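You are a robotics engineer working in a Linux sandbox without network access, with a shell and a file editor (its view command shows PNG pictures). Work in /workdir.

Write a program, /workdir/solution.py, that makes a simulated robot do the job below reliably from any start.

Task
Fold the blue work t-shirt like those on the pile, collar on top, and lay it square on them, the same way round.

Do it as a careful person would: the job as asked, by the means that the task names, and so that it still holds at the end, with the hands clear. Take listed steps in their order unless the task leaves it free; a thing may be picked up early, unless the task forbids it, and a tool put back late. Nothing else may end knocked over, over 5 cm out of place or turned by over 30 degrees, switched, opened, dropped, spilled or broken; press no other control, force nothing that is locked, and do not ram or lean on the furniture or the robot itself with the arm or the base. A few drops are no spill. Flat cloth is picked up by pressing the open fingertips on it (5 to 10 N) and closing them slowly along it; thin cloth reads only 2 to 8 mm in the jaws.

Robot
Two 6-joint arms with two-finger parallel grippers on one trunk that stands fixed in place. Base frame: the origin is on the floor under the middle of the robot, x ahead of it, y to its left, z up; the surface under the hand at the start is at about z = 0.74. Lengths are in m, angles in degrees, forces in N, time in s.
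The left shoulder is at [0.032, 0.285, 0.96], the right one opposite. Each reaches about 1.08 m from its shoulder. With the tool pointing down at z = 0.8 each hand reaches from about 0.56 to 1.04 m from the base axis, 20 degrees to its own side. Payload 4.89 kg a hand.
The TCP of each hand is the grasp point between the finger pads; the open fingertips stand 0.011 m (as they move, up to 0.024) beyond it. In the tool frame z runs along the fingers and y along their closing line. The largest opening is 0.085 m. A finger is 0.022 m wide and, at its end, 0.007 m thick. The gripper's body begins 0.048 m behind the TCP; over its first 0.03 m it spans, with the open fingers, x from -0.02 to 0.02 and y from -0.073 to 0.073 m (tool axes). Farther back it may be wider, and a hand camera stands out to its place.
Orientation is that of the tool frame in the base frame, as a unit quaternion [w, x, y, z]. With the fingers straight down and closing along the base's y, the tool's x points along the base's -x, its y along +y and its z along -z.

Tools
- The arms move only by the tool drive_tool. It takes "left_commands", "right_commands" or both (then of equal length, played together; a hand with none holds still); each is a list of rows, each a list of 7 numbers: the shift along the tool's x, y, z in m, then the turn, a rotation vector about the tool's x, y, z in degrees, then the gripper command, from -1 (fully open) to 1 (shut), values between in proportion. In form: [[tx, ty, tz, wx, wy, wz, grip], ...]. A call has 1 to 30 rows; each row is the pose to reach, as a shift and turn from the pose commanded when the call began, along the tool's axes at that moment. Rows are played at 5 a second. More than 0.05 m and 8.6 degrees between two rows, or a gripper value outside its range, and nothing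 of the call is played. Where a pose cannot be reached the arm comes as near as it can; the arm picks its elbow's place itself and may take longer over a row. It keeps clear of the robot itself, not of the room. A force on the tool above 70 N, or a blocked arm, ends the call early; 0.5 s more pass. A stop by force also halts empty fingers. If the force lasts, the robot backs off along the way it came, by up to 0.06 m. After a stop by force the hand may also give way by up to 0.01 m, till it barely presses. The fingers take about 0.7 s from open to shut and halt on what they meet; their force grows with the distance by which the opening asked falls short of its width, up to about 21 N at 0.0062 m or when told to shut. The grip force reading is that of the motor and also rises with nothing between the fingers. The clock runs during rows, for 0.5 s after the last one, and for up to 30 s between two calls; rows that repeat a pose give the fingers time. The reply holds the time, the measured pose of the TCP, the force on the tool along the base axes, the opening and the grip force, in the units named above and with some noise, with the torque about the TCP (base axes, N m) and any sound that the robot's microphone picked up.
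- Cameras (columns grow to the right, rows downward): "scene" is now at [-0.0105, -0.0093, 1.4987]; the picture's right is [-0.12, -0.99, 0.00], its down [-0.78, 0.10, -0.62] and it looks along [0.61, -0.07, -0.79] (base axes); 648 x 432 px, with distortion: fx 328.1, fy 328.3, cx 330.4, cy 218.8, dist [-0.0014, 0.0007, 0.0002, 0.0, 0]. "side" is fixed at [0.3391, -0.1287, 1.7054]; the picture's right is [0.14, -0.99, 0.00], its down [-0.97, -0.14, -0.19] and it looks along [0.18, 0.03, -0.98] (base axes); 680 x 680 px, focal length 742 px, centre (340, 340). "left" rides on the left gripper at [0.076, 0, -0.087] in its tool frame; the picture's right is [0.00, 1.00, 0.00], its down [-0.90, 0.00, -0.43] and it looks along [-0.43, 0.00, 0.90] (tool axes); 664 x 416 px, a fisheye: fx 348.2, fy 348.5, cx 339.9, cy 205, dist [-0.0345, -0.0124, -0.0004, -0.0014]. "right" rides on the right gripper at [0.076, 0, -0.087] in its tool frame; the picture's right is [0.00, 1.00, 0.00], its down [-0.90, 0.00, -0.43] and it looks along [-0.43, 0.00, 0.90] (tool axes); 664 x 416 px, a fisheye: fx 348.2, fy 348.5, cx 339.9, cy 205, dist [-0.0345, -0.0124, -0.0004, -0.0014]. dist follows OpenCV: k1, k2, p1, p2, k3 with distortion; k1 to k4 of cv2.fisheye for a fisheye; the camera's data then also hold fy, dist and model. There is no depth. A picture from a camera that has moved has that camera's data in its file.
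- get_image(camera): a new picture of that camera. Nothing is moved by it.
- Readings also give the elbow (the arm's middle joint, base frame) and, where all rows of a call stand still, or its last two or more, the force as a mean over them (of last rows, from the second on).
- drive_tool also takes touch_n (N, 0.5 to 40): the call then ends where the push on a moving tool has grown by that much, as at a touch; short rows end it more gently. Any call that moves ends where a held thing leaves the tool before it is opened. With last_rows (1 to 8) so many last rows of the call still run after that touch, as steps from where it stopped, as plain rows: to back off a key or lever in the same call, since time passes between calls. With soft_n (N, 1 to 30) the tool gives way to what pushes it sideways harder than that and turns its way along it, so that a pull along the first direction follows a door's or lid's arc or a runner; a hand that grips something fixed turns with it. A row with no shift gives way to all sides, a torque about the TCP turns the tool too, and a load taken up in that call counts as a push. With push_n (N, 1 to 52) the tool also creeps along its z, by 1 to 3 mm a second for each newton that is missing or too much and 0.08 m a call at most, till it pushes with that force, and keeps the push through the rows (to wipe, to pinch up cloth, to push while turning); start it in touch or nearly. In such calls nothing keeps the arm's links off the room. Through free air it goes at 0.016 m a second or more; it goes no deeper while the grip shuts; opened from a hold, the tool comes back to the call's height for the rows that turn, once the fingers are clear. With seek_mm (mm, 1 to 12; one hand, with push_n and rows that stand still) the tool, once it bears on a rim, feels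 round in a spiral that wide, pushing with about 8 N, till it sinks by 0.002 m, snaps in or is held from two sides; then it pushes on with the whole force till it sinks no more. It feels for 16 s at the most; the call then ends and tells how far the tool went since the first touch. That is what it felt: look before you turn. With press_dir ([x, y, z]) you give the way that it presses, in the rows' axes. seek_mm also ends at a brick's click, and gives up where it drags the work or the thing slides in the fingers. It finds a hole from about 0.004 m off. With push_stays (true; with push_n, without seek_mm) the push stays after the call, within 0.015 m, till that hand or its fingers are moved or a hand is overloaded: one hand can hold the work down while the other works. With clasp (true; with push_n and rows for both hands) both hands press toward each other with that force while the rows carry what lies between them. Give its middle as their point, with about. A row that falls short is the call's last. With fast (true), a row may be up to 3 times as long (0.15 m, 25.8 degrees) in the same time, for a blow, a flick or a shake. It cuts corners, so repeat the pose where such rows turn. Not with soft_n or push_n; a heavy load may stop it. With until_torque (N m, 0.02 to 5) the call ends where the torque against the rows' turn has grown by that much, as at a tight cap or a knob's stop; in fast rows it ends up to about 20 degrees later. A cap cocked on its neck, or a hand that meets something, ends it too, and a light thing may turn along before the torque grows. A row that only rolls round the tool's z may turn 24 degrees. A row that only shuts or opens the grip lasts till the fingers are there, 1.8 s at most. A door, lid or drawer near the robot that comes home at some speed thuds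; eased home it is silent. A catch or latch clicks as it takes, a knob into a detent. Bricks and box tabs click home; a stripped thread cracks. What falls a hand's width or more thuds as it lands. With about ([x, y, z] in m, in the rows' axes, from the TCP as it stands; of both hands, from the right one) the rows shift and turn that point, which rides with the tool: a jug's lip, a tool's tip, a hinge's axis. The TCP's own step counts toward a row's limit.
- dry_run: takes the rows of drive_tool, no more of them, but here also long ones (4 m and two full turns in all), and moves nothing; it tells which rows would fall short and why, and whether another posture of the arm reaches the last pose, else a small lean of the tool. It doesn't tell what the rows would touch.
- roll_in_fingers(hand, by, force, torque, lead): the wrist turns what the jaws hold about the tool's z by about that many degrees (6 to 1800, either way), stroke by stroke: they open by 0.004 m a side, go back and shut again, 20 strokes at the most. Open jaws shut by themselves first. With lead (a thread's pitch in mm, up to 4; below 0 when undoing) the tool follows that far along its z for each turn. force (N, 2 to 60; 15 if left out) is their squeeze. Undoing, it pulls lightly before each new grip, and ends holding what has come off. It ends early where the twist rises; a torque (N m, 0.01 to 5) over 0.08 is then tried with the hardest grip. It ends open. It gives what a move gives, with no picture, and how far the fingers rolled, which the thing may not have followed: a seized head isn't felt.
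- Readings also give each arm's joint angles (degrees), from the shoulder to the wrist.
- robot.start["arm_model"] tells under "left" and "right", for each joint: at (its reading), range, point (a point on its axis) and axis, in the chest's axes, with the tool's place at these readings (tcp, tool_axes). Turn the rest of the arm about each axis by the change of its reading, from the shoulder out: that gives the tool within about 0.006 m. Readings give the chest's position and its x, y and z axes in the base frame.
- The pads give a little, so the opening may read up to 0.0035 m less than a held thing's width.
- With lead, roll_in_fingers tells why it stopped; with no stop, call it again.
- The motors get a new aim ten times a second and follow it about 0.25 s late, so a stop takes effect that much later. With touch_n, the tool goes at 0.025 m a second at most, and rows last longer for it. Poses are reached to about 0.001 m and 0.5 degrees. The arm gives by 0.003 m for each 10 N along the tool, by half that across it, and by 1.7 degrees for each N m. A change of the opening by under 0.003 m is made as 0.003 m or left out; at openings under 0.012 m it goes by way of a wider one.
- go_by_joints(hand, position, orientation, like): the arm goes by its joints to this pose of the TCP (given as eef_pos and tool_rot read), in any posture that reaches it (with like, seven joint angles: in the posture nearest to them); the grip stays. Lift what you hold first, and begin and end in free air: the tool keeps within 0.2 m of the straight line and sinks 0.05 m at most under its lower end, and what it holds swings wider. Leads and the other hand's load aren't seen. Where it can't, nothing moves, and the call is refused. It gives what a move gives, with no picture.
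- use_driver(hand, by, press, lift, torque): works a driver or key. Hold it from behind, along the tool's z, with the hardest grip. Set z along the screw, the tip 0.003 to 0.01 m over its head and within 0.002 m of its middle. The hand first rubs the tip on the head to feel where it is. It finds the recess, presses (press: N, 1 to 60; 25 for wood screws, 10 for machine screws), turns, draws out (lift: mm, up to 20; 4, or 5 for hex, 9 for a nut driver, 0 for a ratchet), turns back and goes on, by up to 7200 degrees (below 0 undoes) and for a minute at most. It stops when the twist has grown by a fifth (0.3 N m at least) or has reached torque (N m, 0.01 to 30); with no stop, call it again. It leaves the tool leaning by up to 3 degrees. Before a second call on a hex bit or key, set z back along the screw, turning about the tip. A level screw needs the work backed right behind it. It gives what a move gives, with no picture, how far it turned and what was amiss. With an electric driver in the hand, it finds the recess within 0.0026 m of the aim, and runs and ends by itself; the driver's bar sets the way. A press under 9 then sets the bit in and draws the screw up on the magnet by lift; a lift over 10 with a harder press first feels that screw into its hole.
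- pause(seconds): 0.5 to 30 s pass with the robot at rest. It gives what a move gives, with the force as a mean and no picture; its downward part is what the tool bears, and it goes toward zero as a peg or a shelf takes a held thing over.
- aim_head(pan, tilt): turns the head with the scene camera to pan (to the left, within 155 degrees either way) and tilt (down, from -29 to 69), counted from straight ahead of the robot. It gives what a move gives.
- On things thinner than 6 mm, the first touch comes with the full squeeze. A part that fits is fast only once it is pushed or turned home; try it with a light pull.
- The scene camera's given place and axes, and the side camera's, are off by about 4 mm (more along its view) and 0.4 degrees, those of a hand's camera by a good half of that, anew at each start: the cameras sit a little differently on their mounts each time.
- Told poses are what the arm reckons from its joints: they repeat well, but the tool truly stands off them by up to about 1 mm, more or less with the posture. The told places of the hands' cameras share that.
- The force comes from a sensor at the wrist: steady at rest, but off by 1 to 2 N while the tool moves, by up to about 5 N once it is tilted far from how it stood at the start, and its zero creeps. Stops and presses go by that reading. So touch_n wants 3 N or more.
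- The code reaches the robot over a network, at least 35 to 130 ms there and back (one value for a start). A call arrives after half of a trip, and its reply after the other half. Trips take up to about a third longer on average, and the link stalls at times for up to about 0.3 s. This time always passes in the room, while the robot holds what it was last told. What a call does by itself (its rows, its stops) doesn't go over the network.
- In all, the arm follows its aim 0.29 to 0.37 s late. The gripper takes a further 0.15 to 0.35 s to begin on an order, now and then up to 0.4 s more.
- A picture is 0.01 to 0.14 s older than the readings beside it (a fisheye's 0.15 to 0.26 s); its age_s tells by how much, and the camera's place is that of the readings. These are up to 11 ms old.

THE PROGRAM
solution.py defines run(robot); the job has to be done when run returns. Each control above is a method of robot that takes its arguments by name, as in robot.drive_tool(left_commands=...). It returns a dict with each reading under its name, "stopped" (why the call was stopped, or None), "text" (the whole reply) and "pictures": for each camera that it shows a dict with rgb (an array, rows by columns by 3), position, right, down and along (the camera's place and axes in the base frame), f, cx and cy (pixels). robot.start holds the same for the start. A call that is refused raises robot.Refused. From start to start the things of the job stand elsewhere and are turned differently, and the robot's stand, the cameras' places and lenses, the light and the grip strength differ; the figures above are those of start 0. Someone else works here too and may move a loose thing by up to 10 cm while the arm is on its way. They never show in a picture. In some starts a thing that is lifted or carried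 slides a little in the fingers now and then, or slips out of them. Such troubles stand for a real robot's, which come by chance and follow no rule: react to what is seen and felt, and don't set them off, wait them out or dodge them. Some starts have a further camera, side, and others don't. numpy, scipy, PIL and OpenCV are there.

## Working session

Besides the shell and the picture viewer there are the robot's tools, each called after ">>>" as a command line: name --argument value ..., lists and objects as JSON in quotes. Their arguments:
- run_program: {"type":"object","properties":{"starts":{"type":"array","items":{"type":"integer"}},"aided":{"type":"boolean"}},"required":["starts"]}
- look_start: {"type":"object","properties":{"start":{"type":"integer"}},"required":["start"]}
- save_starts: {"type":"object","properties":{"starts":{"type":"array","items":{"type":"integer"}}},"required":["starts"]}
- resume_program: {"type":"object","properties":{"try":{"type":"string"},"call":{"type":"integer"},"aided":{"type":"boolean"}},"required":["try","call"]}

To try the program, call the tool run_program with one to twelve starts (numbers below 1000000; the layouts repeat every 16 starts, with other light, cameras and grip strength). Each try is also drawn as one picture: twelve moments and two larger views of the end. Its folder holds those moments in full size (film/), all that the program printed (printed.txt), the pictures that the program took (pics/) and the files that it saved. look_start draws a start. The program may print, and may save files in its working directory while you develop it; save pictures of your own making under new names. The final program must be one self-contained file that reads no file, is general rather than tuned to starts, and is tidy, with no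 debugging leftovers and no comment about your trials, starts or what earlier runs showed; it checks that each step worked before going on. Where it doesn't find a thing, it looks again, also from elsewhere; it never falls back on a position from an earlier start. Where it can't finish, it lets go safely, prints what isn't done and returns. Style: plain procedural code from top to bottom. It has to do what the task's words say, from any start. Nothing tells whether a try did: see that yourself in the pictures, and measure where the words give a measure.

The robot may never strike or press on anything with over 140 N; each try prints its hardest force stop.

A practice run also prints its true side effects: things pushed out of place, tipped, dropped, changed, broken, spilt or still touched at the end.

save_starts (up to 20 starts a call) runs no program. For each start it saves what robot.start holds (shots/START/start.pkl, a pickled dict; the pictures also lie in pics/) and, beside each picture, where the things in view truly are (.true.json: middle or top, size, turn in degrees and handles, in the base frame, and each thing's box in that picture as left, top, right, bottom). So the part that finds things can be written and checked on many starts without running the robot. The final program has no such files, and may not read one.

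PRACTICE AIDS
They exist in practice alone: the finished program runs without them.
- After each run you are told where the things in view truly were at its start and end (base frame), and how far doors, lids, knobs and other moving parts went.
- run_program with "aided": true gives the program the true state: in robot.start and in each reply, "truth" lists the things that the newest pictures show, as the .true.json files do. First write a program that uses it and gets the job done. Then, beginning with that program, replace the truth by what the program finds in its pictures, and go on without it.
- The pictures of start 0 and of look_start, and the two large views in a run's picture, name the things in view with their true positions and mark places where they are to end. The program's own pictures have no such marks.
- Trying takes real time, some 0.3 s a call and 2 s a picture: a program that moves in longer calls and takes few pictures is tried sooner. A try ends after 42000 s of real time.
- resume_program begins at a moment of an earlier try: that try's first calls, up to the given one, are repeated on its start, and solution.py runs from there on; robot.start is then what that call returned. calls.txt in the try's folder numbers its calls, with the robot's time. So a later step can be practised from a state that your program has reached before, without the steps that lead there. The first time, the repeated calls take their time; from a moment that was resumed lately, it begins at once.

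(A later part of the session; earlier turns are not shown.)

```bash
cd /workdir; cat dev/exp.py; cat dev/grip.py
```

```text
def settings():  #dbg
    S.update(lays=0, until=330, first="right", taut=4.0, drag=0.14, drop=0.1, width=0.276, length=0.37, pull=0.008, lean=45, under=0.025)  #dbg
    S.update({"near width": 0.03, "near inset": 0.02, "near arc": 0.6, "near tip": 30, "near sweep": 0.04,  #dbg
              "hem side": 0.028, "hem width": 0.03, "hem inset": 0.018, "hem tip": 20, "hem sweep": 0.04,  #dbg
              "last width": 0.084, "last side": 0.116, "last raised": 0.003, "last tip": 10, "last up": 0.016, "last sweep": 0.1, "last sink": 0.008, "last short": 0.004,  #dbg
              "far tol": 0.025, "strip tol": 0.025, "packet tol": 0.03, "jut tol": 0.03,  #dbg
              "last yaw": {"left": 90, "right": 90}})  #dbg


# ---------------------------------------------------------------- the job

def fold_and_stack():
    """One go at the whole job, from a shirt that lies anyhow on the bench."""
    strip, whole, sides = inspect_strip(fold_near_side(*spread_out()))
    stack(*inspect_packet(fold_hem(strip, whole, sides)), whole)


def stack(packet, length, whole):
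    S["pile"] = measure_pile(S["pile"])
    if S["home"] is None:
        S["home"] = S["pile"]
    goal = pile_in_reach(S["pile"])
    note("pile goal", goal)  #dbg
    if goal[1] > S["pile"][1]:
        slide_pile(goal, 0)
    before = top_view(PILE_TOP)[1]
    lay_on_pile(packet, length, whole)
    withdraw(["left"])
    inspect_stack(before)


def put_down():
    """Bring a shirt that is still held, or that lies on the pile, back to the free part of the bench."""
    if S["stacked"] and not any(holds(h) for h in HANDS):
        withdraw(HANDS)
        for place in ([0, 0], [0.08, -0.12], [-0.08, -0.12]):
            goals = grasp_turns({"right": (placed(place, S["pile"]), heading(0))}, 90)
            if goals and not holds("right") and not hover(goals, 0.045):
                pinch(goals, 0.04, {"right": np.zeros(2)}, PILE_TOP - TABLE + 0.003)
    S["stacked"] = False
    hand = next((h for h in HANDS if holds(h)), None)
    if hand:
        let_go([OTHER[hand]])
        travel({OTHER[hand]: park(OTHER[hand])})
        S["shirt"] = np.array([strip_x() + 0.05, work_y(0.6)])
        move({hand: [spot(hand, at(xy, TABLE + up)) for xy, up in ((pose(hand)[0], 0.6), (S["shirt"], 0.7), (S["shirt"], 0.12))]})
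        withdraw([hand])


def return_pile():
    """Push the pile back to where it stood."""
    for _ in range(2):
        if S["home"] is not None and abs((S["home"] - S["pile"])[:2] @ leftward(heading(S["home"][2]))) > 0.025:
            withdraw(["left"])
            slide_pile(S["home"], 40)


def goes_well(step):
    """Do a step; says what went wrong with it, if anything did."""
    try:
        step()
    except (Trouble, S["robot"].Refused) as trouble:
        print("Trouble:", trouble)
        note("TROUBLE", trouble)  #dbg
        return False
    return True


def find_things():
    S["shirt"] = survey()


def run(robot):
    begin(robot)
    settings()  #dbg
    if not goes_well(find_things):
        print("Not done: the shirt is neither folded nor on the pile.")
        return
    done = goes_well(fold_and_stack)
    while not done and time_left():
        goes_well(put_down)
        goes_well(return_pile)
        withdraw(HANDS)
        done = goes_well(fold_and_stack)
    if any(holds(h) for h in HANDS):
        goes_well(put_down)
    if not goes_well(return_pile):
        print("Not done: the pile may not be back in its place.")
    withdraw(HANDS)
    watch("end", at(S["pile"], TABLE))  #dbg
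    print("The shirt lies folded on the pile." if done else "Not done: the shirt does not lie neatly folded on the pile.")

# ---------------------------------------------------------------- taking hold of cloth

ANY_TIP = 0.1


def left_end(pile):
    return placed([FOLDED_WIDTH / 2, 0], pile)[1] + FOLDED_LENGTH / 2 * abs(heading(pile[2])[1])


def work_y(span):
    """Where along the bench something so wide lies clear of the pile and best in reach of both hands."""
    return float(max(min(0.0, S["bench"]["left"] - 0.1 - span / 2), left_end(S["pile"]) + 0.04 + span / 2))


def on_pile(xy):
    """The places on the bench that the pile covers or hides from the head."""
    d, axis = xy - S["pile"][:2], heading(S["pile"][2])
    return (np.abs(d @ axis - 0.03) < FOLDED_LENGTH / 2 + 0.06) & (np.abs(d @ leftward(axis) + 0.02) < FOLDED_WIDTH / 2 + 0.05)


def on_bench(xy):
    bench = S["bench"]
    return (xy[..., 0] > bench["front"] - 0.1) & (xy[..., 0] < bench["back"] + 0.2) & (xy[..., 1] < bench["left"] + 0.05) & ~on_pile(xy)


def shirt_in(pic):
    """The shirt's patch on the bench (or None), the cells that the picture shows, and their tones."""
    cloth, seen, tone = lookup(pic, level(GRID, TABLE + 0.004))
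    free = on_bench(GRID)
    found = blobs(cloth & free, 0.004 / CELL ** 2)
    return (found[0] if found else None), seen & free, tone


def see_shirt(near):
    """The shirt on the bench as the head sees it."""
    for y in (near[1], near[1] + 0.4, near[1] - 0.4):
        pic = head_picture([near[0], y, TABLE])
        shirt, seen, tone = shirt_in(pic)
        if shirt is not None:
            S["dbgpic"] = pic  #dbg
            S["shirt"] = GRID[shirt].mean(0)
            return shirt, seen, tone
    raise Trouble("the shirt is not in sight")


def farthest(points, way, depth=0.012):
    along = points @ way
    return points[(along > along.max() - depth) & (np.linalg.norm(points - points[along.argmax()], axis=1) < 0.04)].mean(0)


def touching(xy, R, width, up):
    """The TCP's place when the lowest point of the fingertips is so far above the bench at xy."""
    return at(xy, TABLE + up + 0.011 * abs(R[2, 0])) - R[:, 2] * fingertip(width)


def grasps(hand, xy, yaw, leeway, exact=False):
    """The ways in which a hand can put both fingertips on the bench at xy, the jaws closing about across yaw."""
    pan, found = bearing(xy - FOOT[hand][:2]), []
    pan = yaw if exact else pan + np.clip(wrap(yaw_of(pose(hand)[1]) - pan), -45, 45)
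    for turn in range(-leeway, leeway + 1, 15):
        for tilt in range(-40, 41, 10):
            R = down(pan + wrap(yaw + turn - pan, 180), tilt)
            if xy[0] - 0.03 * abs(R[0, 1]) > S["bench"]["front"] + 0.005 and all(reaches(hand, touching(xy, R, 0.04, up), R) for up in (0, 0.12)):
                found.append((abs(turn) + 1.2 * abs(tilt), touching(xy, R, 0.04, 0.03), R))
    return found


def grasp_turns(targets, leeway, ways=None, yaws=None):
    """Places and turns of the tools for the targets (point, inward) at which the arms keep apart, or None."""
    places = {h: np.maximum(target[0], [S["bench"]["front"] + 0.018, -9]) for h, target in targets.items()}
    options = {h: [(0, *pose(h))] for h in HANDS}
    for h, inner in toward_other(places).items():
        options[h] = grasps(h, places[h] + 0.018 * inner, yaws[h] if yaws else bearing(ways[h]) + 90 if ways else bearing(targets[h][1]), leeway, bool(yaws))
    poses = best_pair(options, 0.045, lambda h, p, R: (p + 0.09 * UP * (h in targets), R))
    return poses and {h: (places[h], poses[h][1]) for h in targets}


def hover(goals, width):
    """Bring open hands above their goals (place, turn)."""
    return travel({h: (touching(xy, R, width, 0.12), R, width) for h, (xy, R) in goals.items()})


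def toward_other(places):
    """For two hands at work close together, the way from each to the other; else nothing."""
    near = len(places) == 2 and np.linalg.norm(places["left"] - places["right"]) < 0.3
    return {h: unit(places[OTHER[h]] - places[h])[:2] if near else np.zeros(2) for h in places}


def pinch(goals, width, inner, raised=0.0):
    """Press the open fingertips on the cloth and close them along the bench; a finger on a hand's inner side stays in place."""
    if move({h: [(touching(xy, R, width, up + raised), R, width) for up in (0.04, 0.008, 0.002, -0.001)] for h, (xy, R) in goals.items()}):
        return
    parts = (0.75, 0.5, 0.25, 0.0, 0.0) if any(inner[h].any() for h in goals) else (0.6, 0.0)
    if play({h: [(touching(xy + inner[h] * width * (1 - s) / 2, R, s * width, raised - 0.001 * (s > 0)), R, s * width) for s in parts] for h, (xy, R) in goals.items()}):
        set_jaws(goals, 0.0)


def close_look(hand, point, inward, corner):
    """Where the hand's camera finds an edge or a corner that was seen from afar: (point, inward) or None."""
    pic = picture(hand)
    steps = np.arange(-0.12, 0.12, 0.0015)
    area = point + np.stack(np.meshgrid(steps, steps, indexing="ij"), -1)
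    found = corner and blobs(lookup(pic, level(area, TABLE + 0.004))[0] & (np.linalg.norm(area - point, axis=-1) < corner + 0.02), 150)
    if found:
        points = area[found[0]]
        end = farthest(points, -inward, 0.004)
        if np.linalg.norm(end - point) < corner:
            return end, unit(points[np.linalg.norm(points - end, axis=1) < 0.035].mean(0) - end)
    if 0 < corner < ANY_TIP:
        return None
    ends = edge_scan(pic, between(*(point + 0.06 * inward + s * leftward(inward) for s in (-0.012, 0.012)), 7), -inward, reach=0.11)
    return (np.median(ends, 0), inward) if len(ends) > 2 else None


def take_hold(targets, leeway=90, width=0.04, inset=0.014, ways=None, raised=0.0, yaws=None):
    """Pinch with each hand its target (point on the outline, inward, search radius for a corner or 0 for an edge).

    The jaws close along the edge, or else along the hand's way, which makes the pinch a hinge."""
    for deeper in (0.0, 0.004, 0.008):
        goals = grasp_turns(targets, leeway, ways, yaws)
        if not goals:
            note("no grasp", targets)  #dbg
            return False
        let_go(targets)
        if hover(goals, max(width, 0.045)):
            return False
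        found = {h: close_look(h, *target) for h, target in targets.items()}
        for h in targets: note("target", h, *targets[h], "->", *(found[h] or ()))  #dbg
        if not all(found.values()):
            return False
        for h, (point, inward) in found.items():
            depth = inset / max(inward @ ways[h], 0.7) if ways else inset + 0.004 * (targets[h][2] > 0)
            found[h] = (point + inward * (depth + deeper), inward)
        goals = grasp_turns(found, leeway, ways, yaws)
        if not goals:
            return False
        pinch(goals, width, ways or toward_other({h: xy for h, (xy, _) in goals.items()}), raised)
        targets = {h: target for h, target in targets.items() if not holds(h)}
        if not targets:
            return True
    return False


def let_go(hands):
    if any(S["jaw"][h] < 0.02 for h in hands):
        set_jaws(hands, 0.045)


def withdraw(hands):
    """Open, rise clear of the cloth and go aside."""
    let_go(hands)
    travel({h: park(h) for h in hands}, 0.16, 0)


def look_along(fit, stations, width, height=0.27):
    """The hands' pictures from above the shirt, so far down from its top, looking toward the collar."""
    let_go(stations)
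    travel({h: (*spot(h, at(placed(place, fit), TABLE + height), fit[2] + 180), width) for h, place in stations.items()})
    return {h: picture(h) for h in stations}
```

```bash
cd /workdir; cat dev/spread.py
```

```text
# ---------------------------------------------------------------- opening the shirt up

AHEAD = {"left": 0.0, "right": 0.0}


def hanging(hands):
    """How far the shirt hangs below the hands; None where they have lost it."""
    top = np.mean([pose(h)[0] for h in hands], 0)
    pic = head_picture(top - UP * 0.3)
    ys = [pose(h)[0][1] for h in hands]
    y, depth = np.meshgrid(np.arange(min(ys) - 0.13, max(ys) + 0.13, 0.004), np.arange(0.0, top[2] - TABLE + 0.05, 0.004))
    sheet = np.stack([0 * y + top[0], y, top[2] - depth], -1)
    cloth, seen, tone = lookup(pic, sheet)
    sight = sheet - pic["position"]
    behind = pic["position"] + sight * (TABLE - pic["position"][2]) / np.minimum(sight[..., 2:], -0.01)
    found = blobs(cloth & ~on_pile(behind[..., :2]), 300)
    if not found or not all(holds(h) for h in hands):
        return None
    note("hanging", float(depth[found[0]].max()), print_on(found[0], seen, tone).sum(), max(ys) - min(ys))  #dbg
    return float(depth[found[0]].max())


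def first_grip():
    """Take a pointed lobe of the heap."""
    shirt, seen, _ = see_shirt(S["shirt"])
    for hand in (S["first"], OTHER[S["first"]]):
        R = leaned(hand, at(S["shirt"] - [0.08, 0], TABLE + 0.3), down(), 20)
        if R is not None:
            move({hand: [(at(S["shirt"] - [0.08, 0], TABLE + 0.3), R, 0.085)], OTHER[hand]: [park(OTHER[hand])]}, step=0.08, rest=1)
            close = shirt_in(picture(hand))
            if close[0] is not None and (close[0] & shirt).sum() > 0.6 * shirt.sum():
                shirt, seen = close[:2]
            break
    edge = outline(shirt)
    bend, blind = bends(edge), grown(~seen, 4)
    middle = box_of(edge)[0]
    tips = [k for k in np.flatnonzero(bend >= ndimage.maximum_filter1d(bend, 11, mode="wrap")) if not blind[cell_of(edge[k])]]
    tips.sort(key=lambda k: abs(wrap(bearing(edge[k] - middle) + 130)) + max(0, 60 - bend[k]))
    note("tips", [(round(bearing(edge[k] - middle)), round(bend[k])) for k in tips])  #dbg
    for k in tips:
        inward = leftward(unit(edge[(k + 6) % len(edge)] - edge[k - 6]))
        if any(np.linalg.norm(edge[k] - p) < 0.03 for p in S["tried"]):
            continue
        for hand in (S["first"], OTHER[S["first"]]):
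            if grasps(hand, edge[k], bearing(inward), 90):
                if np.linalg.norm(pose(OTHER[hand])[0] - park(OTHER[hand])[0]) > 0.05:
                    withdraw([OTHER[hand]])
                S["tried"].append(edge[k])
                return take_hold({hand: (edge[k], inward, 0.02 if bend[k] > 40 else 0)})
    S["tried"] = []
    return False


def second_grip(hand):
    """Let the shirt hang from one hand, trail its lowest tip on the bench and take that; returns the length between."""
    free, side = OTHER[hand], OUT[hand]
    x, y = max(S["bench"]["front"] + 0.11, 0.55), min(work_y(0.6), 0.22) + 0.08 * (hand == "right")
    p = pose(hand)[0]
    let_go([free])
    move({hand: [spot(hand, at(p, max(p[2], 1.0))), spot(hand, [x, y + 0.1 * side, 1.3]), spot(hand, [x, y + 0.1 * side, 1.56])],
          free: [spot(free, at(pose(free)[0], 1.05)), park(free), park(free)]}, step=0.08, rest=2)
    depth = hanging([hand])
    if depth is None:
        return None
    S["shirt"], way = np.array([x, y]), [spot(hand, [x, y - 0.03 * side, TABLE + depth + 0.04])]
    for aside, lower in ((0.3, 0.22), (0.36, 0.36)):
        move({hand: way + [spot(hand, [x, y + aside * side, TABLE + max(depth - lower, 0.15)])]}, step=0.06)
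        way = []
        cloth = lookup(head_picture([x, y, TABLE]), level(GRID, TABLE + 0.004))[0]
        found = blobs(cloth & on_bench(GRID) & (np.abs(GRID[..., 0] - x) < 0.2), 0.002 / CELL ** 2)
        if found and take_hold({free: (farthest(GRID[np.any(found, 0)], np.array([0, -side])), np.array([0, side]), ANY_TIP)}):
            S["newer"] = free
            return min(depth - 0.08, np.linalg.norm(pose("left")[0] - pose("right")[0]) + 0.15)
        withdraw([free])
    return None


def lift_and_stretch(span, yaws, drop):
    """Raise both hands before the head, the right one lower by drop, and draw them apart till the cloth between them is taut."""
    x, y = max(S["bench"]["front"], 0.5), min(work_y(span), 0.3)
    z = {h: 1.4 + OUT[h] * drop / 2 for h in HANDS}
    ends = {h: spot(h, [x, y + OUT[h] * 0.42, z[h]], yaws[h]) for h in HANDS}
    starts = {h: pose(h)[0] for h in HANDS}
    goals = {h: np.array([x, y + OUT[h] * span / 2, z[h]]) for h in HANDS}
    middle = {h: spot(h, at((starts[h] + goals[h]) / 2, max(1.1, max(p[2] for p in starts.values()))),
                      yaws[h] + wrap(yaw_of(pose(h)[1]) - yaws[h]) / 2) for h in HANDS}
    lean = {h: max((ends[h][1], spot(h, goals[h], yaws[h])[1]), key=lambda R: R[2, 2]) for h in HANDS}
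    move({h: [middle[h], (goals[h], lean[h])] for h in HANDS}, step=0.07, rest=1)
    if not both_hold():
        return False
    move({h: [(ends[h][0], lean[h])] for h in HANDS}, step=0.02, touch_n=S["taut"])
    return both_hold()


def lay_start():
    return max(S["bench"]["front"] - 0.08, 0.27)


def farthest_reach(y, height, yaws):
    """How far ahead both hands can hold the cloth at these places along the bench."""
    x = S["bench"]["back"] - 0.08
    while x > 0.6 and any(leaned(h, [x, y[h], TABLE + height], down(yaws[h]), 60) is None for h in HANDS):
        x -= 0.01
    return x


def lay_end(depth):
    """Lower the lower part of the hanging shirt on the bench and trail it some way, so that its end lies open."""
    span = pose("left")[0][1] - pose("right")[0][1] - 0.015
    middle = work_y(max(span + 0.06, 0.66))
    y = {h: middle + OUT[h] * span / 2 for h in HANDS}
    x0, end = lay_start(), max(S["bench"]["front"] + 0.09, 0.42)
    x1 = min(farthest_reach(y, 0.25, AHEAD), end + depth - 0.05)
    height = float(np.clip(1.15 * depth - 0.92 * (x1 - end), 0.07, 0.4))
    stations = np.linspace([x0, depth + 0.03], [x1, height], 4)
    move({h: [spot(h, [x, y[h], TABLE + up]) for x, up in stations] for h in HANDS}, step=0.06)
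    S["shirt"] = np.array([end + 0.15, middle])


def hem_corners(shirt, seen, depth):
    """The two corners of the laid shirt's near end, if that is straight and wide enough to be the hem.

    The side below the newer hold lies open; the other may be tucked under, which will do for the left one."""
    points = GRID[shirt]
    points = points[points[:, 0] < points[:, 0].min() + 0.17]
    left, right = (farthest(points, heading(a), 0.004) for a in (135, -135))
    along, width = unit(right - left), np.linalg.norm(right - left)
    edge = (outline(shirt) - left) @ np.array([along, leftward(along)]).T
    edge = edge[(edge[:, 0] > 0.03) & (edge[:, 0] < width - 0.03) & (edge[:, 1] < 0.1)]
    if len(edge) < 10 or not 0.31 < width < 0.51 or depth < 0.46:
        return None
    rough = np.abs(edge[:, 1] - np.polyval(np.polyfit(*edge.T, 2), edge[:, 0])).max()
    note("hem?", width, rough, np.abs(edge[:, 1]).max(), along, S["newer"], grown(~seen, 4)[cell_of(left)])  #dbg
    if rough > 0.013 or np.abs(edge[:, 1]).max() > 0.056 or abs(along[0]) > 0.34:
        return None
    if width < 0.43 and grown(~seen, 4)[cell_of(left)]:
        return right - along * min(width + 0.05, 0.43), right
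    return (left, right) if width > 0.43 or (S["newer"] == "right" and depth > 0.51) else None


def next_grip(shirt, hem):
    """Take the near end of the laid shirt: both corners where it is the hem, else its tip; returns the length held."""
    tip = farthest(GRID[shirt], heading(180))
    choices = [{h: (tip, heading(0), ANY_TIP)} for h in (OTHER[S["newer"]], S["newer"])]
    if hem:
        choices.insert(0, {h: (corner, heading(-45 * OUT[h]), 0.06) for h, corner in zip(HANDS, hem)})
    topview("hem" if hem else "tip", S["dbgpic"], hem or [tip])  #dbg
    targets = next((c for c in choices if grasp_turns(c, 90)), None)
    if targets is None or not take_hold(targets):
        withdraw([h for h in HANDS if not holds(h)] or [S["newer"]])
        return None
    S["newer"] = next(iter(targets))
    line = pose("left")[0] - pose("right")[0]
    return np.hypot(line[1], abs(line[0]) + abs(line[2])) - (0.0 if len(targets) == 2 else 0.07)


def hem_to_side(shirt):
    """With the shirt laid collar first from its hem, move the left hand to the shoulder below the right."""
    edge = outline(shirt)
    peak = farthest(edge, heading(-168), 0.002)
    shoulder = edge[(np.abs(np.linalg.norm(edge - peak, axis=1) - 0.085) + (edge[:, 1] > peak[1])).argmin()]
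    topview("collar", S["dbgpic"], [peak, shoulder])  #dbg
    if shoulder[0] - peak[0] > 0.07 or not 0.07 < peak[1] - pose("right")[0][1] < 0.26:
        note("no shoulder", peak, shoulder)  #dbg
        return False
    x = max(pose("right")[0][0] - 0.13, shoulder[0] + 0.27)
    move({h: [spot(h, [x, pose(h)[0][1] - 0.01 * OUT[h], TABLE + 0.08])] for h in HANDS}, step=0.06)
    let_go(["left"])
    move({"right": [spot("right", pose("right")[0] + [-0.02, -0.1, 0.03])],
          "left": [spot("left", pose("left")[0] + [-0.06, 0, 0.08])]}, step=0.06)
    return take_hold({"left": (shoulder, leftward(unit(shoulder - peak)), 0)}, 60)


def find_side():
    """Pass the shirt from hold to hold till the right hand has a corner of the hem and the left the shoulder of that side."""
    span = hem = None
    while time_left():
        S["lays"] += 1  #dbg
        if span is None or not both_hold():
            if not any(holds(h) for h in HANDS) and not first_grip():
                withdraw(HANDS)
                continue
            hem, span = None, second_grip("left" if holds("left") else "right")
        depth = span and lift_and_stretch(span, AHEAD, 0.0) and hanging(HANDS)
        span = None
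        if not depth:
            continue
        by_hem = hem and depth > 0.55 and 0.3 < pose("left")[0][1] - pose("right")[0][1] < 0.53
        lay_end(depth)
        shirt, seen, _ = see_shirt(S["shirt"])
        if by_hem and both_hold() and hem_to_side(shirt):
            return
        if both_hold():
            hem = hem_corners(shirt, seen, depth)
            span = next_grip(shirt, hem)
    raise Trouble("the shirt could not be opened up")


def lay_side(depth, yaws, beyond):
    """Lay the shirt that hangs by a side with its collar to the left, that side folded over on top; returns its fit.

    The right hand holds the hem so far beyond the side's fold. The shirt is trailed a little toward its
    collar, which keeps the free corner of the hem from curling."""
    span = np.linalg.norm(fingertips("left") - fingertips("right")) - 0.006
    drop = fingertips("left")[2] - fingertips("right")[2]
    top = max(left_end(S["pile"]) + 0.11 + LENGTH, min(0.3, S["bench"]["left"] - 0.08))
    y, x0 = {"left": top - 0.03, "right": top - 0.03 - span}, lay_start()
    fold = max(x0 + S["drag"], S["bench"]["front"] + 0.03) + PATTERN[:, 0].max() + FOLDED_WIDTH / 2
    fold = min(fold, farthest_reach(y, 0.05, yaws) - beyond / 2)
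    ways = {}
    for h, extra in (("left", 0.0), ("right", beyond)):
        first, last = [x0, y[h] - 0.14 * (fold - x0), depth + 0.03 + OUT[h] * drop / 2], [fold + extra - 0.012, y[h] - OUT[h] * 0.003, 0.04]
        path = [*np.linspace(first, last, 4), [fold, y[h] - OUT[h] * 0.01, max(0.7 * extra, 0.02)], [fold - extra, y[h] - OUT[h] * 0.016, 0.012]]
        ways[h] = [spot(h, np.add(p, [0, 0, TABLE + 0.012]), yaws[h]) for p in path]
        ways[h] = [(p - R[:, 2] * fingertip(0.0) - 0.012 * UP, R) for p, R in ways[h]]
    move({h: way[:4] for h, way in ways.items()}, step=0.06)
    move({h: way[4:] for h, way in ways.items()}, step=0.03)
    S["shirt"] = np.array([fold - FOLDED_WIDTH / 2, top - LENGTH / 2])
    return np.array([fold - FOLDED_WIDTH / 2, top, -90.0])


def inspect_side(guess):
    """Let go and look at a shirt laid with its collar to the left.

    Returns its fit, the near corner of the hem, the near sleeve's tip, the far fold, whether the print shows,
    and how far it is from lying flat, 1 being what will just do."""
    pics = look_along(guess, {"left": [-0.08, 0.19], "right": [-0.08, 0.78]}, 0.085)
    top, seen, tone = shirt_in(pics["left"])
    bottom = shirt_in(pics["right"])[0]
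    if top is None or bottom is None:
        raise Trouble("the shirt did not come to lie open")
    fit, error = match_collar(top, seen, guess, (-0.2, 0.06))
    corner, tip = farthest(GRID[bottom], heading(guess[2] - 45), 0.004), farthest(GRID[top], heading(guess[2] - 95), 0.004)
    face_up = (print_on(top, seen, tone) & (np.linalg.norm(GRID - placed([0, 0.19], fit), axis=-1) < 0.11)).sum() > 30
    fit[2] = bearing(corner - fit[:2]) + np.degrees(np.arctan2(HALF_BODY, LENGTH))
    inward = heading(fit[2] + 90)
    far = np.concatenate([edge_scan(pics[h], placed(between([0.05, a], [0.05, b], 16), fit), inward) for h, a, b in (("left", 0.07, 0.3), ("right", 0.52, 0.65))])
    faults = np.array([(error - 0.0025) / 0.0012, (np.linalg.norm(corner - fit[:2]) - np.hypot(HALF_BODY, LENGTH)) / 0.03,
                       np.linalg.norm(tip - placed(PATTERN[5] * [-1, 1], fit)) / 0.045, wrap(fit[2] - guess[2]) / 10,
                       np.abs((far - fit[:2]) @ inward - FOLDED_WIDTH / 2).max(initial=0) / S["far tol"]])
    faults[0], faults[4] = max(faults[0], 0), min(faults[4], 2)
    note("far", (far[::3] - fit[:2]) @ inward)  #dbg
    note("side", fit, "guess", guess, "faults", faults, "face", face_up, error)  #dbg
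    topview("rough" if np.abs(faults).max() > 1 else "front" if face_up else "flat", pics["left"], [corner, tip], [placed(both_halves(PATTERN), fit)], other=pics["right"])  #dbg
    return fit, corner, tip, far, face_up, np.abs(faults).max()


def spread_out():
    """Bring the shirt to lie flat, print down, collar to the left and the far side folded in.

    Lifting it by the line of the near side's fold and laying it again turns it over, folds that side and smooths it."""
    while True:
        find_side()
        span, beyond = LENGTH - 0.07, HALF_BODY - 0.012 - FOLDED_WIDTH / 2
        yaws = {"left": np.clip(wrap(yaw_of(pose("left")[1]) - 90), -150, 90), "right": 45.0}
        for lay in range(7):
            S["lays"] += 1  #dbg
            depth = lift_and_stretch(span, yaws, S["drop"] - beyond) and hanging(HANDS)
            if not depth:
                break
            fit, corner, tip, far, face_up, fault = inspect_side(lay_side(depth, yaws, beyond))
            if lay and fault < 1 and not face_up:
                return fit, corner, tip, edge_line(far, heading(fit[2]))
            if S["now"]["time_s"] > S["until"] + 80: raise Trouble("no time")  #dbg
            if fault > 2.3:
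                withdraw(HANDS)
                take_hold({"left": (tip, heading(0), ANY_TIP)})
                break
            if not take_hold({"left": (placed([-FOLDED_WIDTH / 2 - 0.005, top_edge(FOLDED_WIDTH / 2)], fit), heading(fit[2] - 20), 0),
                              "right": (placed([-FOLDED_WIDTH / 2, LENGTH], fit), -heading(fit[2]), 0)}, 45):
                break
            span, beyond = np.linalg.norm(fingertips("left") - fingertips("right")), 0.0
            yaws = {h: yaw_of(pose(h)[1]) for h in HANDS}
```

```bash
cd /workdir; cat dev/shape.py dev/survey.py; cat build.py ed.py tops.py; cat sim/r1.py sim/r5.py
```

```text
# ---------------------------------------------------------------- the shirt's shape

# Half of the flat shirt's outline from the middle of the neck to the middle of the hem: across, down from the top.
PATTERN = np.array([(0, 0.018), (0.025, 0.016), (0.05, 0.01), (0.072, 0), (0.21, 0.064), (0.372, 0.155), (0.3, 0.277),
                    (0.24, 0.262), (0.238, 0.675), (0, 0.675)])
HALF_BODY, LENGTH = PATTERN[-2]
FOLDED_WIDTH, FOLDED_LENGTH, PILE_TOP = 0.286, 0.372, TABLE + 0.04


def along_line(corners, gap):
    """Evenly spaced points on a chain of straight lines."""
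    run = np.concatenate([[0], np.cumsum(np.linalg.norm(np.diff(corners, axis=0), axis=1))])
    s = np.linspace(0, run[-1], int(run[-1] / gap) + 1)
    return np.stack([np.interp(s, run, corners[:, k]) for k in (0, 1)], -1)


def both_halves(points):  #dbg
    return np.concatenate([points[::-1] * [-1, 1], points])  #dbg


def placed(points, fit):
    """Pattern points on the bench for a fit (x, y of the top's middle, bearing toward the hem)."""
    points, toward = np.asarray(points, float), heading(fit[2])
    return np.asarray(fit[:2]) + points[..., :1] * leftward(toward) + points[..., 1:] * toward


def outline(shirt):
    contour = max(cv2.findContours(shirt.astype(np.uint8), cv2.RETR_EXTERNAL, cv2.CHAIN_APPROX_NONE)[0], key=len)[:, 0]
    points = ndimage.gaussian_filter1d(GRID[contour[:, 1], contour[:, 0]], 1.0, axis=0, mode="wrap")
    return along_line(np.concatenate([points, points[:1]]), 0.004)[:-1]


def bends(edge, reach=5):
    """The angle by which the outline turns at each point, positive at outer corners."""
    before, after = edge - np.roll(edge, reach, 0), np.roll(edge, -reach, 0) - edge
    return np.degrees(np.arctan2(before[:, 0] * after[:, 1] - before[:, 1] * after[:, 0], (before * after).sum(1)))


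def match_collar(shirt, seen, guess, across):
    """The fit, near a guess, at which this stretch of the top edge lies on the outline, and how far it is off."""
    edge = (shirt ^ grown(shirt, 1)) & ~grown(~seen, 1)
    depth = (ndimage.distance_transform_edt(~edge) * np.where(shirt, 1, -1) - 0.5) * CELL
    line = along_line(np.concatenate([PATTERN[5:0:-1] * [-1, 1], PATTERN[:6]]), 0.008)
    line = line[(line[:, 0] > across[0]) & (line[:, 0] < across[1])]
    points, wanted = np.concatenate([line, line + [0, 0.012]]), np.repeat([0, 0.011], len(line))
    best = np.array(guess, float)
    for reach, step, turn in ((0.11, 0.005, 4.0), (0.006, 0.001, 0.5)):
        shifts = np.stack(np.meshgrid(*[np.arange(-reach, reach + 1e-6, step)] * 2), -1).reshape(-1, 2)
        found = []
        for angle in best[2] + turn * np.arange(-8, 9):
            cells = (placed(points, [*best[:2], angle]) + shifts[:, None] - GRID[0, 0]) / CELL
            miss = np.minimum(np.abs(ndimage.map_coordinates(depth, cells.transpose(2, 0, 1), order=1, cval=-1) - wanted), 0.01).mean(1)
            found.append((miss.min(), *(best[:2] + shifts[miss.argmin()]), angle))
        error, *best = min(found)
    return np.array(best), error


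def top_edge(across):
    return float(np.interp(abs(across), *PATTERN[:6].T))


def print_on(cloth, seen, tone):
    """The cells of the light print within a patch of cloth."""
    inner = ~grown(~cloth, 3) & seen
    return inner & (tone[..., 0] > np.median(tone[..., 0][cloth]) + 0.55)


def edge_scan(pic, starts, way, z=TABLE + 0.004, reach=0.2):
    """Where lines from these points along way leave the cloth; lines that the picture does not settle are dropped."""
    steps = np.arange(0, reach + 0.03, 0.001)
    cloth, seen, _ = lookup(pic, level(starts[:, None] + steps[:, None] * way, z))
    bare = ndimage.minimum_filter1d(seen, 11, axis=1, origin=-5) & ndimage.minimum_filter1d(~cloth, 31, axis=1, origin=-15)
    ends = bare.argmax(1)
    good = bare.any(1) & (ends > 3) & cloth[np.arange(len(starts)), ends - 2]
    return (starts + steps[ends, None] * way)[good]


def edge_line(points, way):
    """A straight line through most of these points, running along way: (point, direction)."""
    if len(points) < 4:
        raise Trouble("an edge of the cloth is not in sight")
    s, d = points @ way, points @ leftward(way)
    i, j = np.triu_indices(len(s), len(s) // 3)
    slope = np.median((d[j] - d[i]) / (s[j] - s[i]))
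    return way * s.mean() + leftward(way) * np.median(d - slope * (s - s.mean())), unit(way + slope * leftward(way))


def hem_line(pic, fit, start, end):
    toward = heading(fit[2])
    return edge_line(edge_scan(pic, placed(between([start, LENGTH - 0.1], [end, LENGTH - 0.1], 20), fit), toward), leftward(toward))


def crossing(first, second):
    return first[0] + first[1] * np.linalg.solve(np.column_stack([first[1], -second[1]]), second[0] - first[0])[0]


def between(a, b, count=12):
    return np.linspace(a, b, count)


# ---------------------------------------------------------------- the bench and what is on it

def bench_edges(pic, seed):
    """Note the first straight colour edges in each direction from a point on the bench."""
    cloth, seen, tone = lookup(pic, level(GRID, TABLE))
    tone = cv2.GaussianBlur(tone * np.float32([1, 4, 2]), (0, 0), 1)
    tone[grown(cloth | ~seen, 7)] = np.nan
    i, j = cell_of(seed)
    for name, axis, way in (("front", 0, -1), ("back", 0, 1), ("right", 1, -1), ("left", 1, 1)):
        band = tone[:, max(j - 100, 0):j + 100] if axis == 0 else tone[max(i - 50, 0):i + 130].transpose(1, 0, 2)
        jumps = np.linalg.norm(band[6:] - band[:-6], axis=-1)
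        strong = np.nan_to_num(jumps) > 0.22
        valid = np.isfinite(jumps).sum(1)
        edge = (valid > 30) & (strong.sum(1) > 0.6 * valid)
        order = np.arange((i, j)[axis], len(jumps)) if way > 0 else np.arange((i, j)[axis] - 6, -1, -1)
        blind = np.cumsum(valid[order] <= 30) * CELL
        found = order[edge[order] & (blind < 0.03)]
        if len(found):
            value = GRID[0, 0, axis] + (found[0] + 3 + 2 * way) * CELL
            S["bench"][name] = (min if way > 0 else max)(value, S["bench"].get(name, value))


def box_of(points):
    """Middle, long axis, length and width of the smallest rectangle round some points."""
    middle, size, angle = cv2.minAreaRect(np.asarray(points, np.float32))
    return np.array(middle, float), heading(angle + (90 if size[0] < size[1] else 0)), max(size), min(size)


def pile_fit(patch, views):
    """The pile's middle and the bearing of its collar end, toward which the yellow of the print lies from the white."""
    middle, axis = box_of(GRID[patch])[:2]
    _, seen, tone = max(views, key=lambda v: print_on(patch, *v[1:]).sum() if (v[1] & patch).sum() > 0.7 * patch.sum() else 0)
    light = print_on(patch, seen, tone)
    if light.sum() < 20:
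        raise Trouble("the print on the pile is not in sight")
    blue = tone[..., 2][light]
    lead = -np.mean((blue - blue.mean()) * (GRID[light] @ axis))
    note("lead", lead, light.sum())  #dbg
    return np.array([*middle, bearing(axis * np.sign(lead))])


def survey():
    """Find the bench's edges, the pile and the loose shirt; returns the place of the shirt."""
    pics = [picture(c, S["robot"].start) for c in ("scene", "left", "right") if c in S["robot"].start["pictures"]]
    scenes = pics[:1]
    ways = {"left": [park("left")], "right": [(*spot("right", [0.5, -0.3, 1.2]), 0.045)]}
    for attempt in range(6):
        move(ways)
        scenes += [head_picture([0.7, y, TABLE]) for y in (0.4, -0.35)]
        pics += scenes[-2:] + [picture("right")]
        views = [lookup(pic, level(GRID, TABLE + 0.02)) for pic in pics]
        seen = np.any([v[1] for v in views], 0)
        cloth = seen & np.all([v[0] | ~v[1] for v in views], 0)
        found = blobs(cloth, 0.004 / CELL ** 2)
        whole = [b for b in found if (grown(b, 3) & ~seen).sum() < 60 and b.sum() * CELL ** 2 > 0.02]
        fill = [b.sum() * CELL ** 2 / np.prod(box_of(GRID[b])[2:]) for b in whole]
        note("survey", [(np.round(GRID[b].mean(0), 3).tolist(), round(b.sum() * CELL ** 2, 3)) for b in found], np.array(fill))  #dbg
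        if len(whole) >= 2 and max(fill) > 0.85:
            S["pile"] = pile_fit(whole.pop(int(np.argmax(fill))), views)
            heap = GRID[whole[0]].mean(0)
            for pic in scenes:
                bench_edges(pic, heap)
            note("pile", S["pile"], "bench", {k: round(float(v), 3) for k, v in S["bench"].items()})  #dbg
            if {"front", "back", "left"} <= set(S["bench"]):
                return heap
        unseen = [grown(b, 3) & ~seen for b in found]
        unseen = [GRID[u].mean(0) for u in unseen if u.sum() >= 60]
        goal = unseen[0] if unseen else np.array([0.55, (-0.6, 0.0)[attempt % 2]])
        ways = {"right": [spot("right", at(goal + [0.05, 0], 1.15))], "left": [spot("left", [0.55, (0.3, 0.7)[attempt % 2], 1.1])]}
        if attempt == 2:
            pics = []
    raise Trouble("the shirt, the pile and the bench were not all found")

import sys,ast,builtins,symtable
src=''.join(open('dev/'+f+'.py').read() for f in sys.argv[1:])
open('solution.py','w').write(src)
top=symtable.symtable(src,'solution.py','exec')
known={s.get_name() for s in top.get_symbols() if s.is_assigned() or s.is_imported() or s.is_namespace()}|set(dir(builtins))
used=set()
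def walk(t):
    for s in t.get_symbols():
        if s.is_global() and s.is_referenced():
            used.add(s.get_name())
            if s.get_name() not in known: print('UNDEFINED',s.get_name(),'in',t.get_name())
    for c in t.get_children(): walk(c)
walk(top)
print('unused:',sorted(n for n in known-set(dir(builtins))-used-{'run'}))
import re
def sub(path, old, new, count=1):
    s=open(path).read(); assert old in s, (path, old[:60]); open(path,'w').write(s.replace(old,new,count))
def swap(path, name, new):
    s=open(path).read(); m=re.search(r'^def %s\(.*?(?=^(?:def |# -----|VARIANT)|\Z)'%name, s, re.S|re.M); assert m, name
    open(path,'w').write(s[:m.start()]+(new.strip('\n')+'\n\n\n' if new else '')+s[m.end():])
import cv2,glob,numpy as np,sys,os
ims=[]; C=int(os.environ.get('C',4))
for spec in sys.argv[1:]:
    r,k,n=spec.split(':')
    for f in sorted(glob.glob(f'runs/{r}_start{k}/d{int(n):03d}*' if n.isdigit() else f'runs/{r}_start{k}/d*{n}.png')):
        im=cv2.imread(f)
        if im.shape[:2]!=(400,700): continue
        im=im[40:380,70:510].copy(); im=(255*(im/255.)**0.7).astype('u1')
        cv2.putText(im,f'{r} {k} {f.split("/")[-1][:-4]}',(5,15),0,0.5,(0,0,255),1); ims.append(im)
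while len(ims)%C: ims.append(ims[0]*0)
out=np.vstack([np.hstack(ims[i:i+C]) for i in range(0,len(ims),C)])
if out.shape[1]>1800: out=cv2.resize(out,None,fx=1800/out.shape[1],fy=1800/out.shape[1],interpolation=cv2.INTER_AREA)
cv2.imwrite('v/m0.png',out)
from bot import *
import traceback
def one(seed):
    G,b,S=prepare(seed); t0=time.time()
    for n in ('lay_end','inspect_side'): hook(G,n,after=lambda r,*a,n=n:b.snap(n,size=1.0,px=250))
    for n in ('inspect_strip','inspect_packet'): hook(G,n,after=lambda r,*a,n=n:b.snap(n,size=0.75,px=250))
    try: G['run'](b)
    except Exception: b.warn.insert(0,traceback.format_exc()[-400:])
    b.snap('end',b.pile[:2],0.6,250); return b.film[-8:],f'{seed} t={b.t:.0f} lays={S["lays"]} real={time.time()-t0:.0f} {score(b)} {b.warn[:2]}'
batch(one,[int(a) for a in sys.argv[1:]],8)
from bot import *
import traceback
def one(seed):
    G,b,S=prepare(seed,**{**params(14),"mu_self":0.5}); t0=time.time(); G['print']=lambda *a,**k:k and print(*a,**k)
    def spread():
        G['withdraw'](G['HANDS']); top=max(G['left_end'](S['pile'])+0.11+0.675,min(0.3,S['bench']['left']-0.08)); S['until']=0
        S.update({'strip tol':1,'packet tol':1})
        if len(sys.argv)>1 and '=' in sys.argv[1]: S.update(eval(sys.argv[1].replace('=',':')))
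        c=b.c; a,d=c.U[:,0].copy(),c.U[:,1]; z=np.full(len(a),T+0.0013); h=0.14; a=-a
        m=a>h; z[m]+=0.003; a[m]=2*h-a[m]
        x=max(G['lay_start']()+0.14,S['bench']['front']+0.03)+0.372; c.X[:,0]=x+a; c.X[:,1]=top-d; c.X[:,2]=z; c.V[:]=0; c.still=0; b.idle(1); S['shirt']=np.array([x,top-0.3])
        r=G['inspect_side'](np.array([x,top,-90.]))
        return r[0],r[1],r[2],G['edge_line'](r[3],np.array([0,-1.]))
    G['spread_out']=spread
    for n in ('inspect_strip','inspect_packet',): hook(G,n,before=lambda *a,n=n:b.snap(n,size=0.75,px=200))
    try: G['run'](b)
    except Exception: b.warn.insert(0,traceback.format_exc()[-400:])
    tr=[l[:170].strip() for l in open('log.txt') if l.startswith(('TROUBLE','pile goal','sweep 0.0[5-9]','packet','no grasp','travel','stack'))]
    b.snap('end',b.pile[:2],0.75,200); b.film+=b.film[-1:]*3; return b.film[:3],f'{seed} t={b.t:.0f} real={time.time()-t0:.0f} {score(b)} home {(b.pile-b.home).round(3)} {b.warn[:2]} {tr}'
batch(one,[int(a) for a in sys.argv[1:] if '=' not in a],-9)
```

```bash
cd /workdir; export OMP_NUM_THREADS=1 OPENBLAS_NUM_THREADS=1; python3 build.py core shape survey grip spread fold exp; cd sim; time timeout 560 python3 r1.py 0 2 5 13
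```

```text
unused: ['TIME_LIMIT']
Trouble: the shirt could not be opened up
Not done: the shirt does not lie neatly folded on the pile.
Trouble: the shirt could not be opened up
Not done: the shirt does not lie neatly folded on the pile.
Trouble: the shirt could not be opened up
Not done: the shirt does not lie neatly folded on the pile.
Trouble: the shirt could not be opened up
Not done: the shirt does not lie neatly folded on the pile.
0 t=363 lays=13 real=99 far +22.5 near -16.1 left +75.0 right -48.2 neck +84.1 fill nan front nan top 6.2 ['clearance -0.010 [0.63 0.25 1.02] [0.47 0.17 0.99] run>goes_well>fold_and_stack>spread_out>find_side>lift_and_stretch>move>play', 'clearance -0.016 [0.61 0.23 1.06] [0.48 0.13 1.04] run>goes_well>fold_and_stack>spread_out>find_side>lift_and_stretch>move>play']
2 t=364 lays=15 real=91 far +9.2 near -8.0 left +48.2 right -31.5 neck +47.7 fill 0.51 front 1.00 top 10.4 []
5 t=366 lays=14 real=88 far +10.4 near -9.3 left +54.3 right -58.4 neck +49.4 fill nan front nan top 17.4 []
13 t=354 lays=13 real=87 far +20.8 near -18.3 left +60.3 right -49.6 neck +52.1 fill nan front nan top 5.8 []/workdir/sim/bot.py:165: RuntimeWarning: invalid value encountered in scalar divide
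  return f"far {100*(u.max()-.186):+.1f} near {100*(-u.min()-.186):+.1f} left {100*(v.max()-.143):+.1f} right {100*(-v.min()-.143):+.1f} neck {100*(n@[-np.sin(a),np.cos(a)]):+.1f} fill {m.sum()/np.prod(box[1]):.2f} front {(o[...,3]<0).sum()/m.sum():.2f} top {100*(c.X[:,2].max()-0.779):.1f}"
/workdir/sim/bot.py:165: RuntimeWarning: invalid value encountered in scalar divide
  return f"far {100*(u.max()-.186):+.1f} near {100*(-u.min()-.186):+.1f} left {100*(v.max()-.143):+.1f} right {100*(-v.min()-.143):+.1f} neck {100*(n@[-np.sin(a),np.cos(a)]):+.1f} fill {m.sum()/np.prod(box[1]):.2f} front {(o[...,3]<0).sum()/m.sum():.2f} top {100*(c.X[:,2].max()-0.779):.1f}"

real	3m7.189s
user	6m2.050s
sys	0m1.026s
```

```bash
cd /workdir; for s in 0 2 5 13; do echo == $s; grep -E "^(hem\?|hanging|no shoulder|side |TROUBLE|no grasp)" /tmp/s$s/log.txt | cut -c1-140 | head -40; done; ls sim; sed -n 1,60p sim/bot.py
```

```text
== 0
hanging 0.748 280 0.0
hanging 0.368 137 0.704
hanging 0.784 0 0.0
hanging 0.376 188 0.746
hanging 0.812 0 0.0
hanging 0.264 21 0.64
hanging 0.58 0 0.0
hanging 0.212 4 0.645
hanging 0.324 0 0.616
hanging 0.648 156 0.315
hanging 0.256 81 0.677
hanging 0.62 0 0.309
hem? 0.313 0.028 0.099 [-0.07, -0.998] right False
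hanging 0.248 24 0.637
hanging 0.56 0 0.402
hem? 0.31 0.038 0.07 [0.006, -1.0] right False
hanging 0.38 61 0.563
hanging 0.192 0 0.568
hanging 0.536 0 0.309
hem? 0.377 0.039 0.054 [0.23, -0.973] left False
TROUBLE the shirt could not be opened up
== 2
hanging 0.564 0 0.0
hanging 0.368 116 0.587
hanging 0.504 0 0.617
hem? 0.509 0.056 0.078 [0.037, -0.999] right False
hanging 0.396 154 0.598
hanging 0.46 0 0.654
hanging 0.44 181 0.564
hanging 0.448 0 0.659
hanging 0.496 104 0.621
hem? 0.407 0.055 0.097 [-0.389, -0.921] left False
hanging 0.288 0 0.715
hanging 0.42 0 0.471
hanging 0.42 0 0.553
hanging 0.348 60 0.728
hanging 0.492 0 0.647
hem? 0.4 0.007 0.015 [-0.109, -0.994] right False
hanging 0.532 114 0.655
hem? 0.333 0.02 0.031 [-0.479, -0.878] left False
hanging 0.288 0 0.692
hanging 0.516 44 0.469
TROUBLE the shirt could not be opened up
== 5
hanging 0.636 0 0.0
hanging 0.396 0 0.659
hanging 0.556 0 0.566
hem? 0.368 0.049 0.073 [0.345, -0.939] right False
hanging 0.372 44 0.762
hanging 0.5 0 0.676
hem? 0.467 0.001 0.003 [-0.085, -0.996] right False
hanging 0.688 170 0.519
hanging 0.544 0 0.703
side [0.727, 0.438, -88.079] guess [0.736, 0.465, -90.0] faults [0.0, -1.235, 0.862, 0.192, 2.0] face False 0.001
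hanging 0.448 105 0.67
side [0.802, 0.45, -87.128] guess [0.777, 0.465, -90.0] faults [0.0, -2.327, 0.565, 0.287, 1.08] face True 0.002
hanging 0.768 4 0.0
hanging 0.4 0 0.762
hanging 0.536 200 0.638
hanging 0.456 0 0.748
hanging 0.536 250 0.631
hanging 0.348 0 0.747
hanging 0.44 0 0.637
hanging 0.376 0 0.551
TROUBLE the shirt could not be opened up
== 13
hanging 0.664 0 0.0
hanging 0.532 0 0.712
hem? 0.466 0.002 0.006 [0.075, -0.997] left False
hanging 0.708 47 0.508
hanging 0.548 1 0.679
side [0.757, 0.486, -87.735] guess [0.776, 0.534, -90.0] faults [0.0, -2.829, 2.688, 0.226, 2.0] face False 0.001
hanging 0.812 30 0.0
hanging 0.396 66 0.828
hanging 0.608 0 0.597
hanging 0.564 109 0.75
hem? 0.426 0.008 0.038 [-0.377, -0.926] right False
hanging 0.668 0 0.675
hanging 0.472 281 0.84
hem? 0.33 0.002 0.011 [0.277, -0.961] right False
hanging 0.784 0 0.0
hanging 0.44 305 0.824
hanging 0.604 0 0.58
hanging 0.508 182 0.716
hem? 0.431 0.004 0.024 [0.106, -0.994] left False
hanging 0.524 0 0.405
hanging 0.404 0 0.601
TROUBLE the shirt could not be opened up
bot.py
c1.py
c2.py
cloth.py
e1.py
e2.py
e3.py
e4.py
e5.py
e6.py
ex.py
jit.py
r1.py
r2.py
r3.py
r4.py
r5.py
rig.py
"""Stand-in robot with my own cloth; runs solution.py closed loop."""
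import pickle, sys, os, copy, time, json, glob, inspect, numpy as np, cv2
sys.path.insert(0,'/workdir/sim')
from scipy.spatial.transform import Rotation, Slerp
from rig import *
PILES={0:(0.542,-0.512,-89),1:(0.465,-0.241,-71),2:(0.532,-0.461,-87),3:(0.775,-0.39,-92),4:(0.81,-0.41,-75),5:(0.538,-0.479,-95),6:(0.538,-0.295,-103),7:(0.562,-0.878,-107),8:(0.42,-0.468,-83),9:(0.607,-0.564,-104),10:(0.64,-0.262,-100),11:(0.626,-0.464,-73),12:(0.745,-0.48,-82),13:(0.592,-0.432,-77),14:(0.727,-0.581,-73),15:(0.574,-0.375,-77)}
HEAPS=[(0.54,-0.075),(0.53,0.131),(0.553,0.116),(0.806,0.199),(0.699,0.151),(0.486,0.077),(0.563,0.177),(0.563,-0.425),(0.531,0.072),(0.567,-0.054),(0.629,0.141),(0.591,0.018),(0.705,0.064),(0.548,-0.001),(0.704,-0.127),(0.524,0.122)]
BENCH=[(.26,.74),(.20,.93),(.25,.84),(.55,.94),(.50,.89),(.21,.78),(.26,.8),(.31,.40),(.21,.80),(.36,.74),(.30,.94),(.31,.83),(.40,.79),(.25,.80),(.40,.69),(.25,.8)]
class Refused(Exception): pass
def load(path='/workdir/solution.py'):
    G={}; exec(compile(open(path).read(),'<solution>','exec'),G); return G
def params(seed):
    g=np.random.default_rng(seed+1000); lu=lambda a,b:float(np.exp(g.uniform(np.log(a),np.log(b))))
    return dict(stretch=lu(120,400),shear=lu(40,150),bend=lu(4e-6,2e-5),mu=g.uniform(0.5,0.9),mu_self=g.uniform(0.4,0.9),drag=g.uniform(1.5,3.5))
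def heap(seed):
    f=f'/tmp/heap{seed}.npy'
    if not os.path.exists(f):
        g=np.random.default_rng(seed); r=Rig(bend=2e-5,mu_self=0.9); c=r.c; c.flat([0,0,g.uniform(0,360)],g.random()<0.5)
        r.pinch({'left':(c.point((g.uniform(-.2,.2),g.uniform(0.1,0.6))),0)}); r.go(left=[0,0,1.5],speed=0.5); r.wait(1)
        r.go(left=[*g.uniform(-.06,.06,2),0.82],speed=0.5); r.release(wait=2); np.save(f,c.X-[*(c.X.min(0)+c.X.max(0))[:2]/2,0])
    return np.load(f)
class Bot:
    Refused=Refused
    def __init__(s,G,seed,**par):
        s.G=G; s.seed=seed; k=s.k=seed%16; s.rng=np.random.default_rng(seed); s.par={**params(seed),**par}; s.c=c=Cloth(**s.par)
        s.start=pickle.load(open(f'/workdir/shots/{k}/start.pkl','rb')); s.pile=np.array(PILES[k])+[0,0,90]; s.home=s.pile.copy(); c.pile(s.pile)
        s.bench={'front':BENCH[k][0],'back':BENCH[k][0]+0.79,'left':BENCH[k][1],'right':s.pile[1]-0.47}; c.e['PAR'][8:10]=BENCH[k]
        c.X[:]=heap(seed)+[*HEAPS[k],0]; c.advance(200)
        s.t=0; s.P={}; s.w={h:0.085 for h in H}; s.grips={}; s.w0={}; s.F={h:np.zeros(3) for h in H}; s.calls=0; s.film=[]; s.warn=[]
        for h in H:
            w,x,y,z=s.start[h+'_tool_rot']; s.P[h]=(np.array(s.start[h+'_eef_pos']),Rotation.from_quat([x,y,z,w]).as_matrix())
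        s.aim=dict(s.P); s.want=dict(s.w); s.slip=0
        s.cams=copy.deepcopy(s.start['pictures']); s.gaze=s.start['head pan, tilt']; s.err={n:(s.rng.normal(0,0.002,3)*q,Rotation.from_rotvec(s.rng.normal(0,0.25,3)*q,degrees=True).as_matrix()) for n,q in(('scene',1),('side',1),('left',.55),('right',.55))}
        s.restart()
    def restart(s): s.start={**s.start,**s.reply({n:s.get_image(n)['pictures'][n] for n in('scene','left','right')})}
    def truth(s):
        p=lambda *uv:s.c.point(uv).round(3).tolist()
        return [{'name':'blue','centre':[*HEAPS[s.k],0.78],'own_corners':[p(-.237,.674),p(.237,.674),p(-.365,.157),p(.365,.157)],'neck':p(0,.025),'top_z':round(float(s.c.X[:,2].max()),3)},{'name':'folded','centre':s.pile[:2].tolist(),'yaw':s.pile[2]-90}]
    def reply(s,pics={},stopped=None):
        r={'stopped':stopped,'time_s':s.t,'text':'','pictures':pics,'truth':s.truth() if pics else []}
        for h,(p,R) in s.P.items():
            x,y,z,w=Rotation.from_matrix(R).as_quat()
            r.update({h+'_eef_pos':p.copy(),h+'_tool_rot':[w,x,y,z],h+'_grip_width':round(max(s.w[h],0.004 if s.grips.get(h) else 0),4),h+'_wrist_force':s.F[h].round(1).tolist()})
        return r
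    def tip(s,h): p,R=s.P[h]; return p+R[:,2]*s.G['fingertip'](s.w[h])
    def floor(s,xy):
        a=np.radians(s.pile[2]); d=xy[:2]-s.pile[:2]
        return 0.779 if abs(d@[np.cos(a),np.sin(a)])<0.186 and abs(d@[-np.sin(a),np.cos(a)])<0.143 else T
    def sync(s): s.c.set_pins([(k,w) for h in s.grips for k,w,*_ in s.grips[h]])
    def tick(s):
        for h in H:
            (p,R),(pa,Ra)=s.P[h],s.aim[h]; q=0.33; old=s.tip(h)
            if np.abs(pa-p).max()+np.abs(Ra-R).max()>1e-6:
                s.P[h]=(p+(pa-p)*q,R@Rotation.from_rotvec(Rotation.from_matrix(R.T@Ra).as_rotvec()*q).as_matrix())
            dw=np.clip(s.want[h]-s.w[h],-0.004,0.004); tip=s.tip(h); R=s.P[h][1]; fl=s.floor(tip); low=tip[2]-0.011*abs(R[2,0])-fl
            if dw<-1e-4 and h not in s.grips and low<0.005 and s.want[h]<s.w[h]-0.003:
                yaw=s.G['yaw_of'](R); a=np.radians(yaw); Y=R.T@np.array([[np.cos(a),-np.sin(a),0],[np.sin(a),np.cos(a),0],[0,0,1]]); base=np.array([*tip[:2],fl])
                s.grips[h]=[(k,w,Y@l[0]+R.T@(base-tip),Y@l[1]+R.T@(base-tip)) for k,w,l in grab(s.c,base,yaw,s.w[h])]; s.w0[h]=s.w[h]; s.sync()
            if h in s.grips and dw>1e-4 and s.w[h]>0.008 and (low>0.003 or s.w[h]>=s.w0[h]-0.002 or s.want[h]-s.w[h]<0.0045): del s.grips[h]; s.sync()
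            if s.grips.get(h) and tip[2]>T+0.1 and s.rng.random()<s.slip*0.04: s.grips[h]=[]; s.sync(); s.warn.append(f'slip {h} {s.t:.0f}')
```

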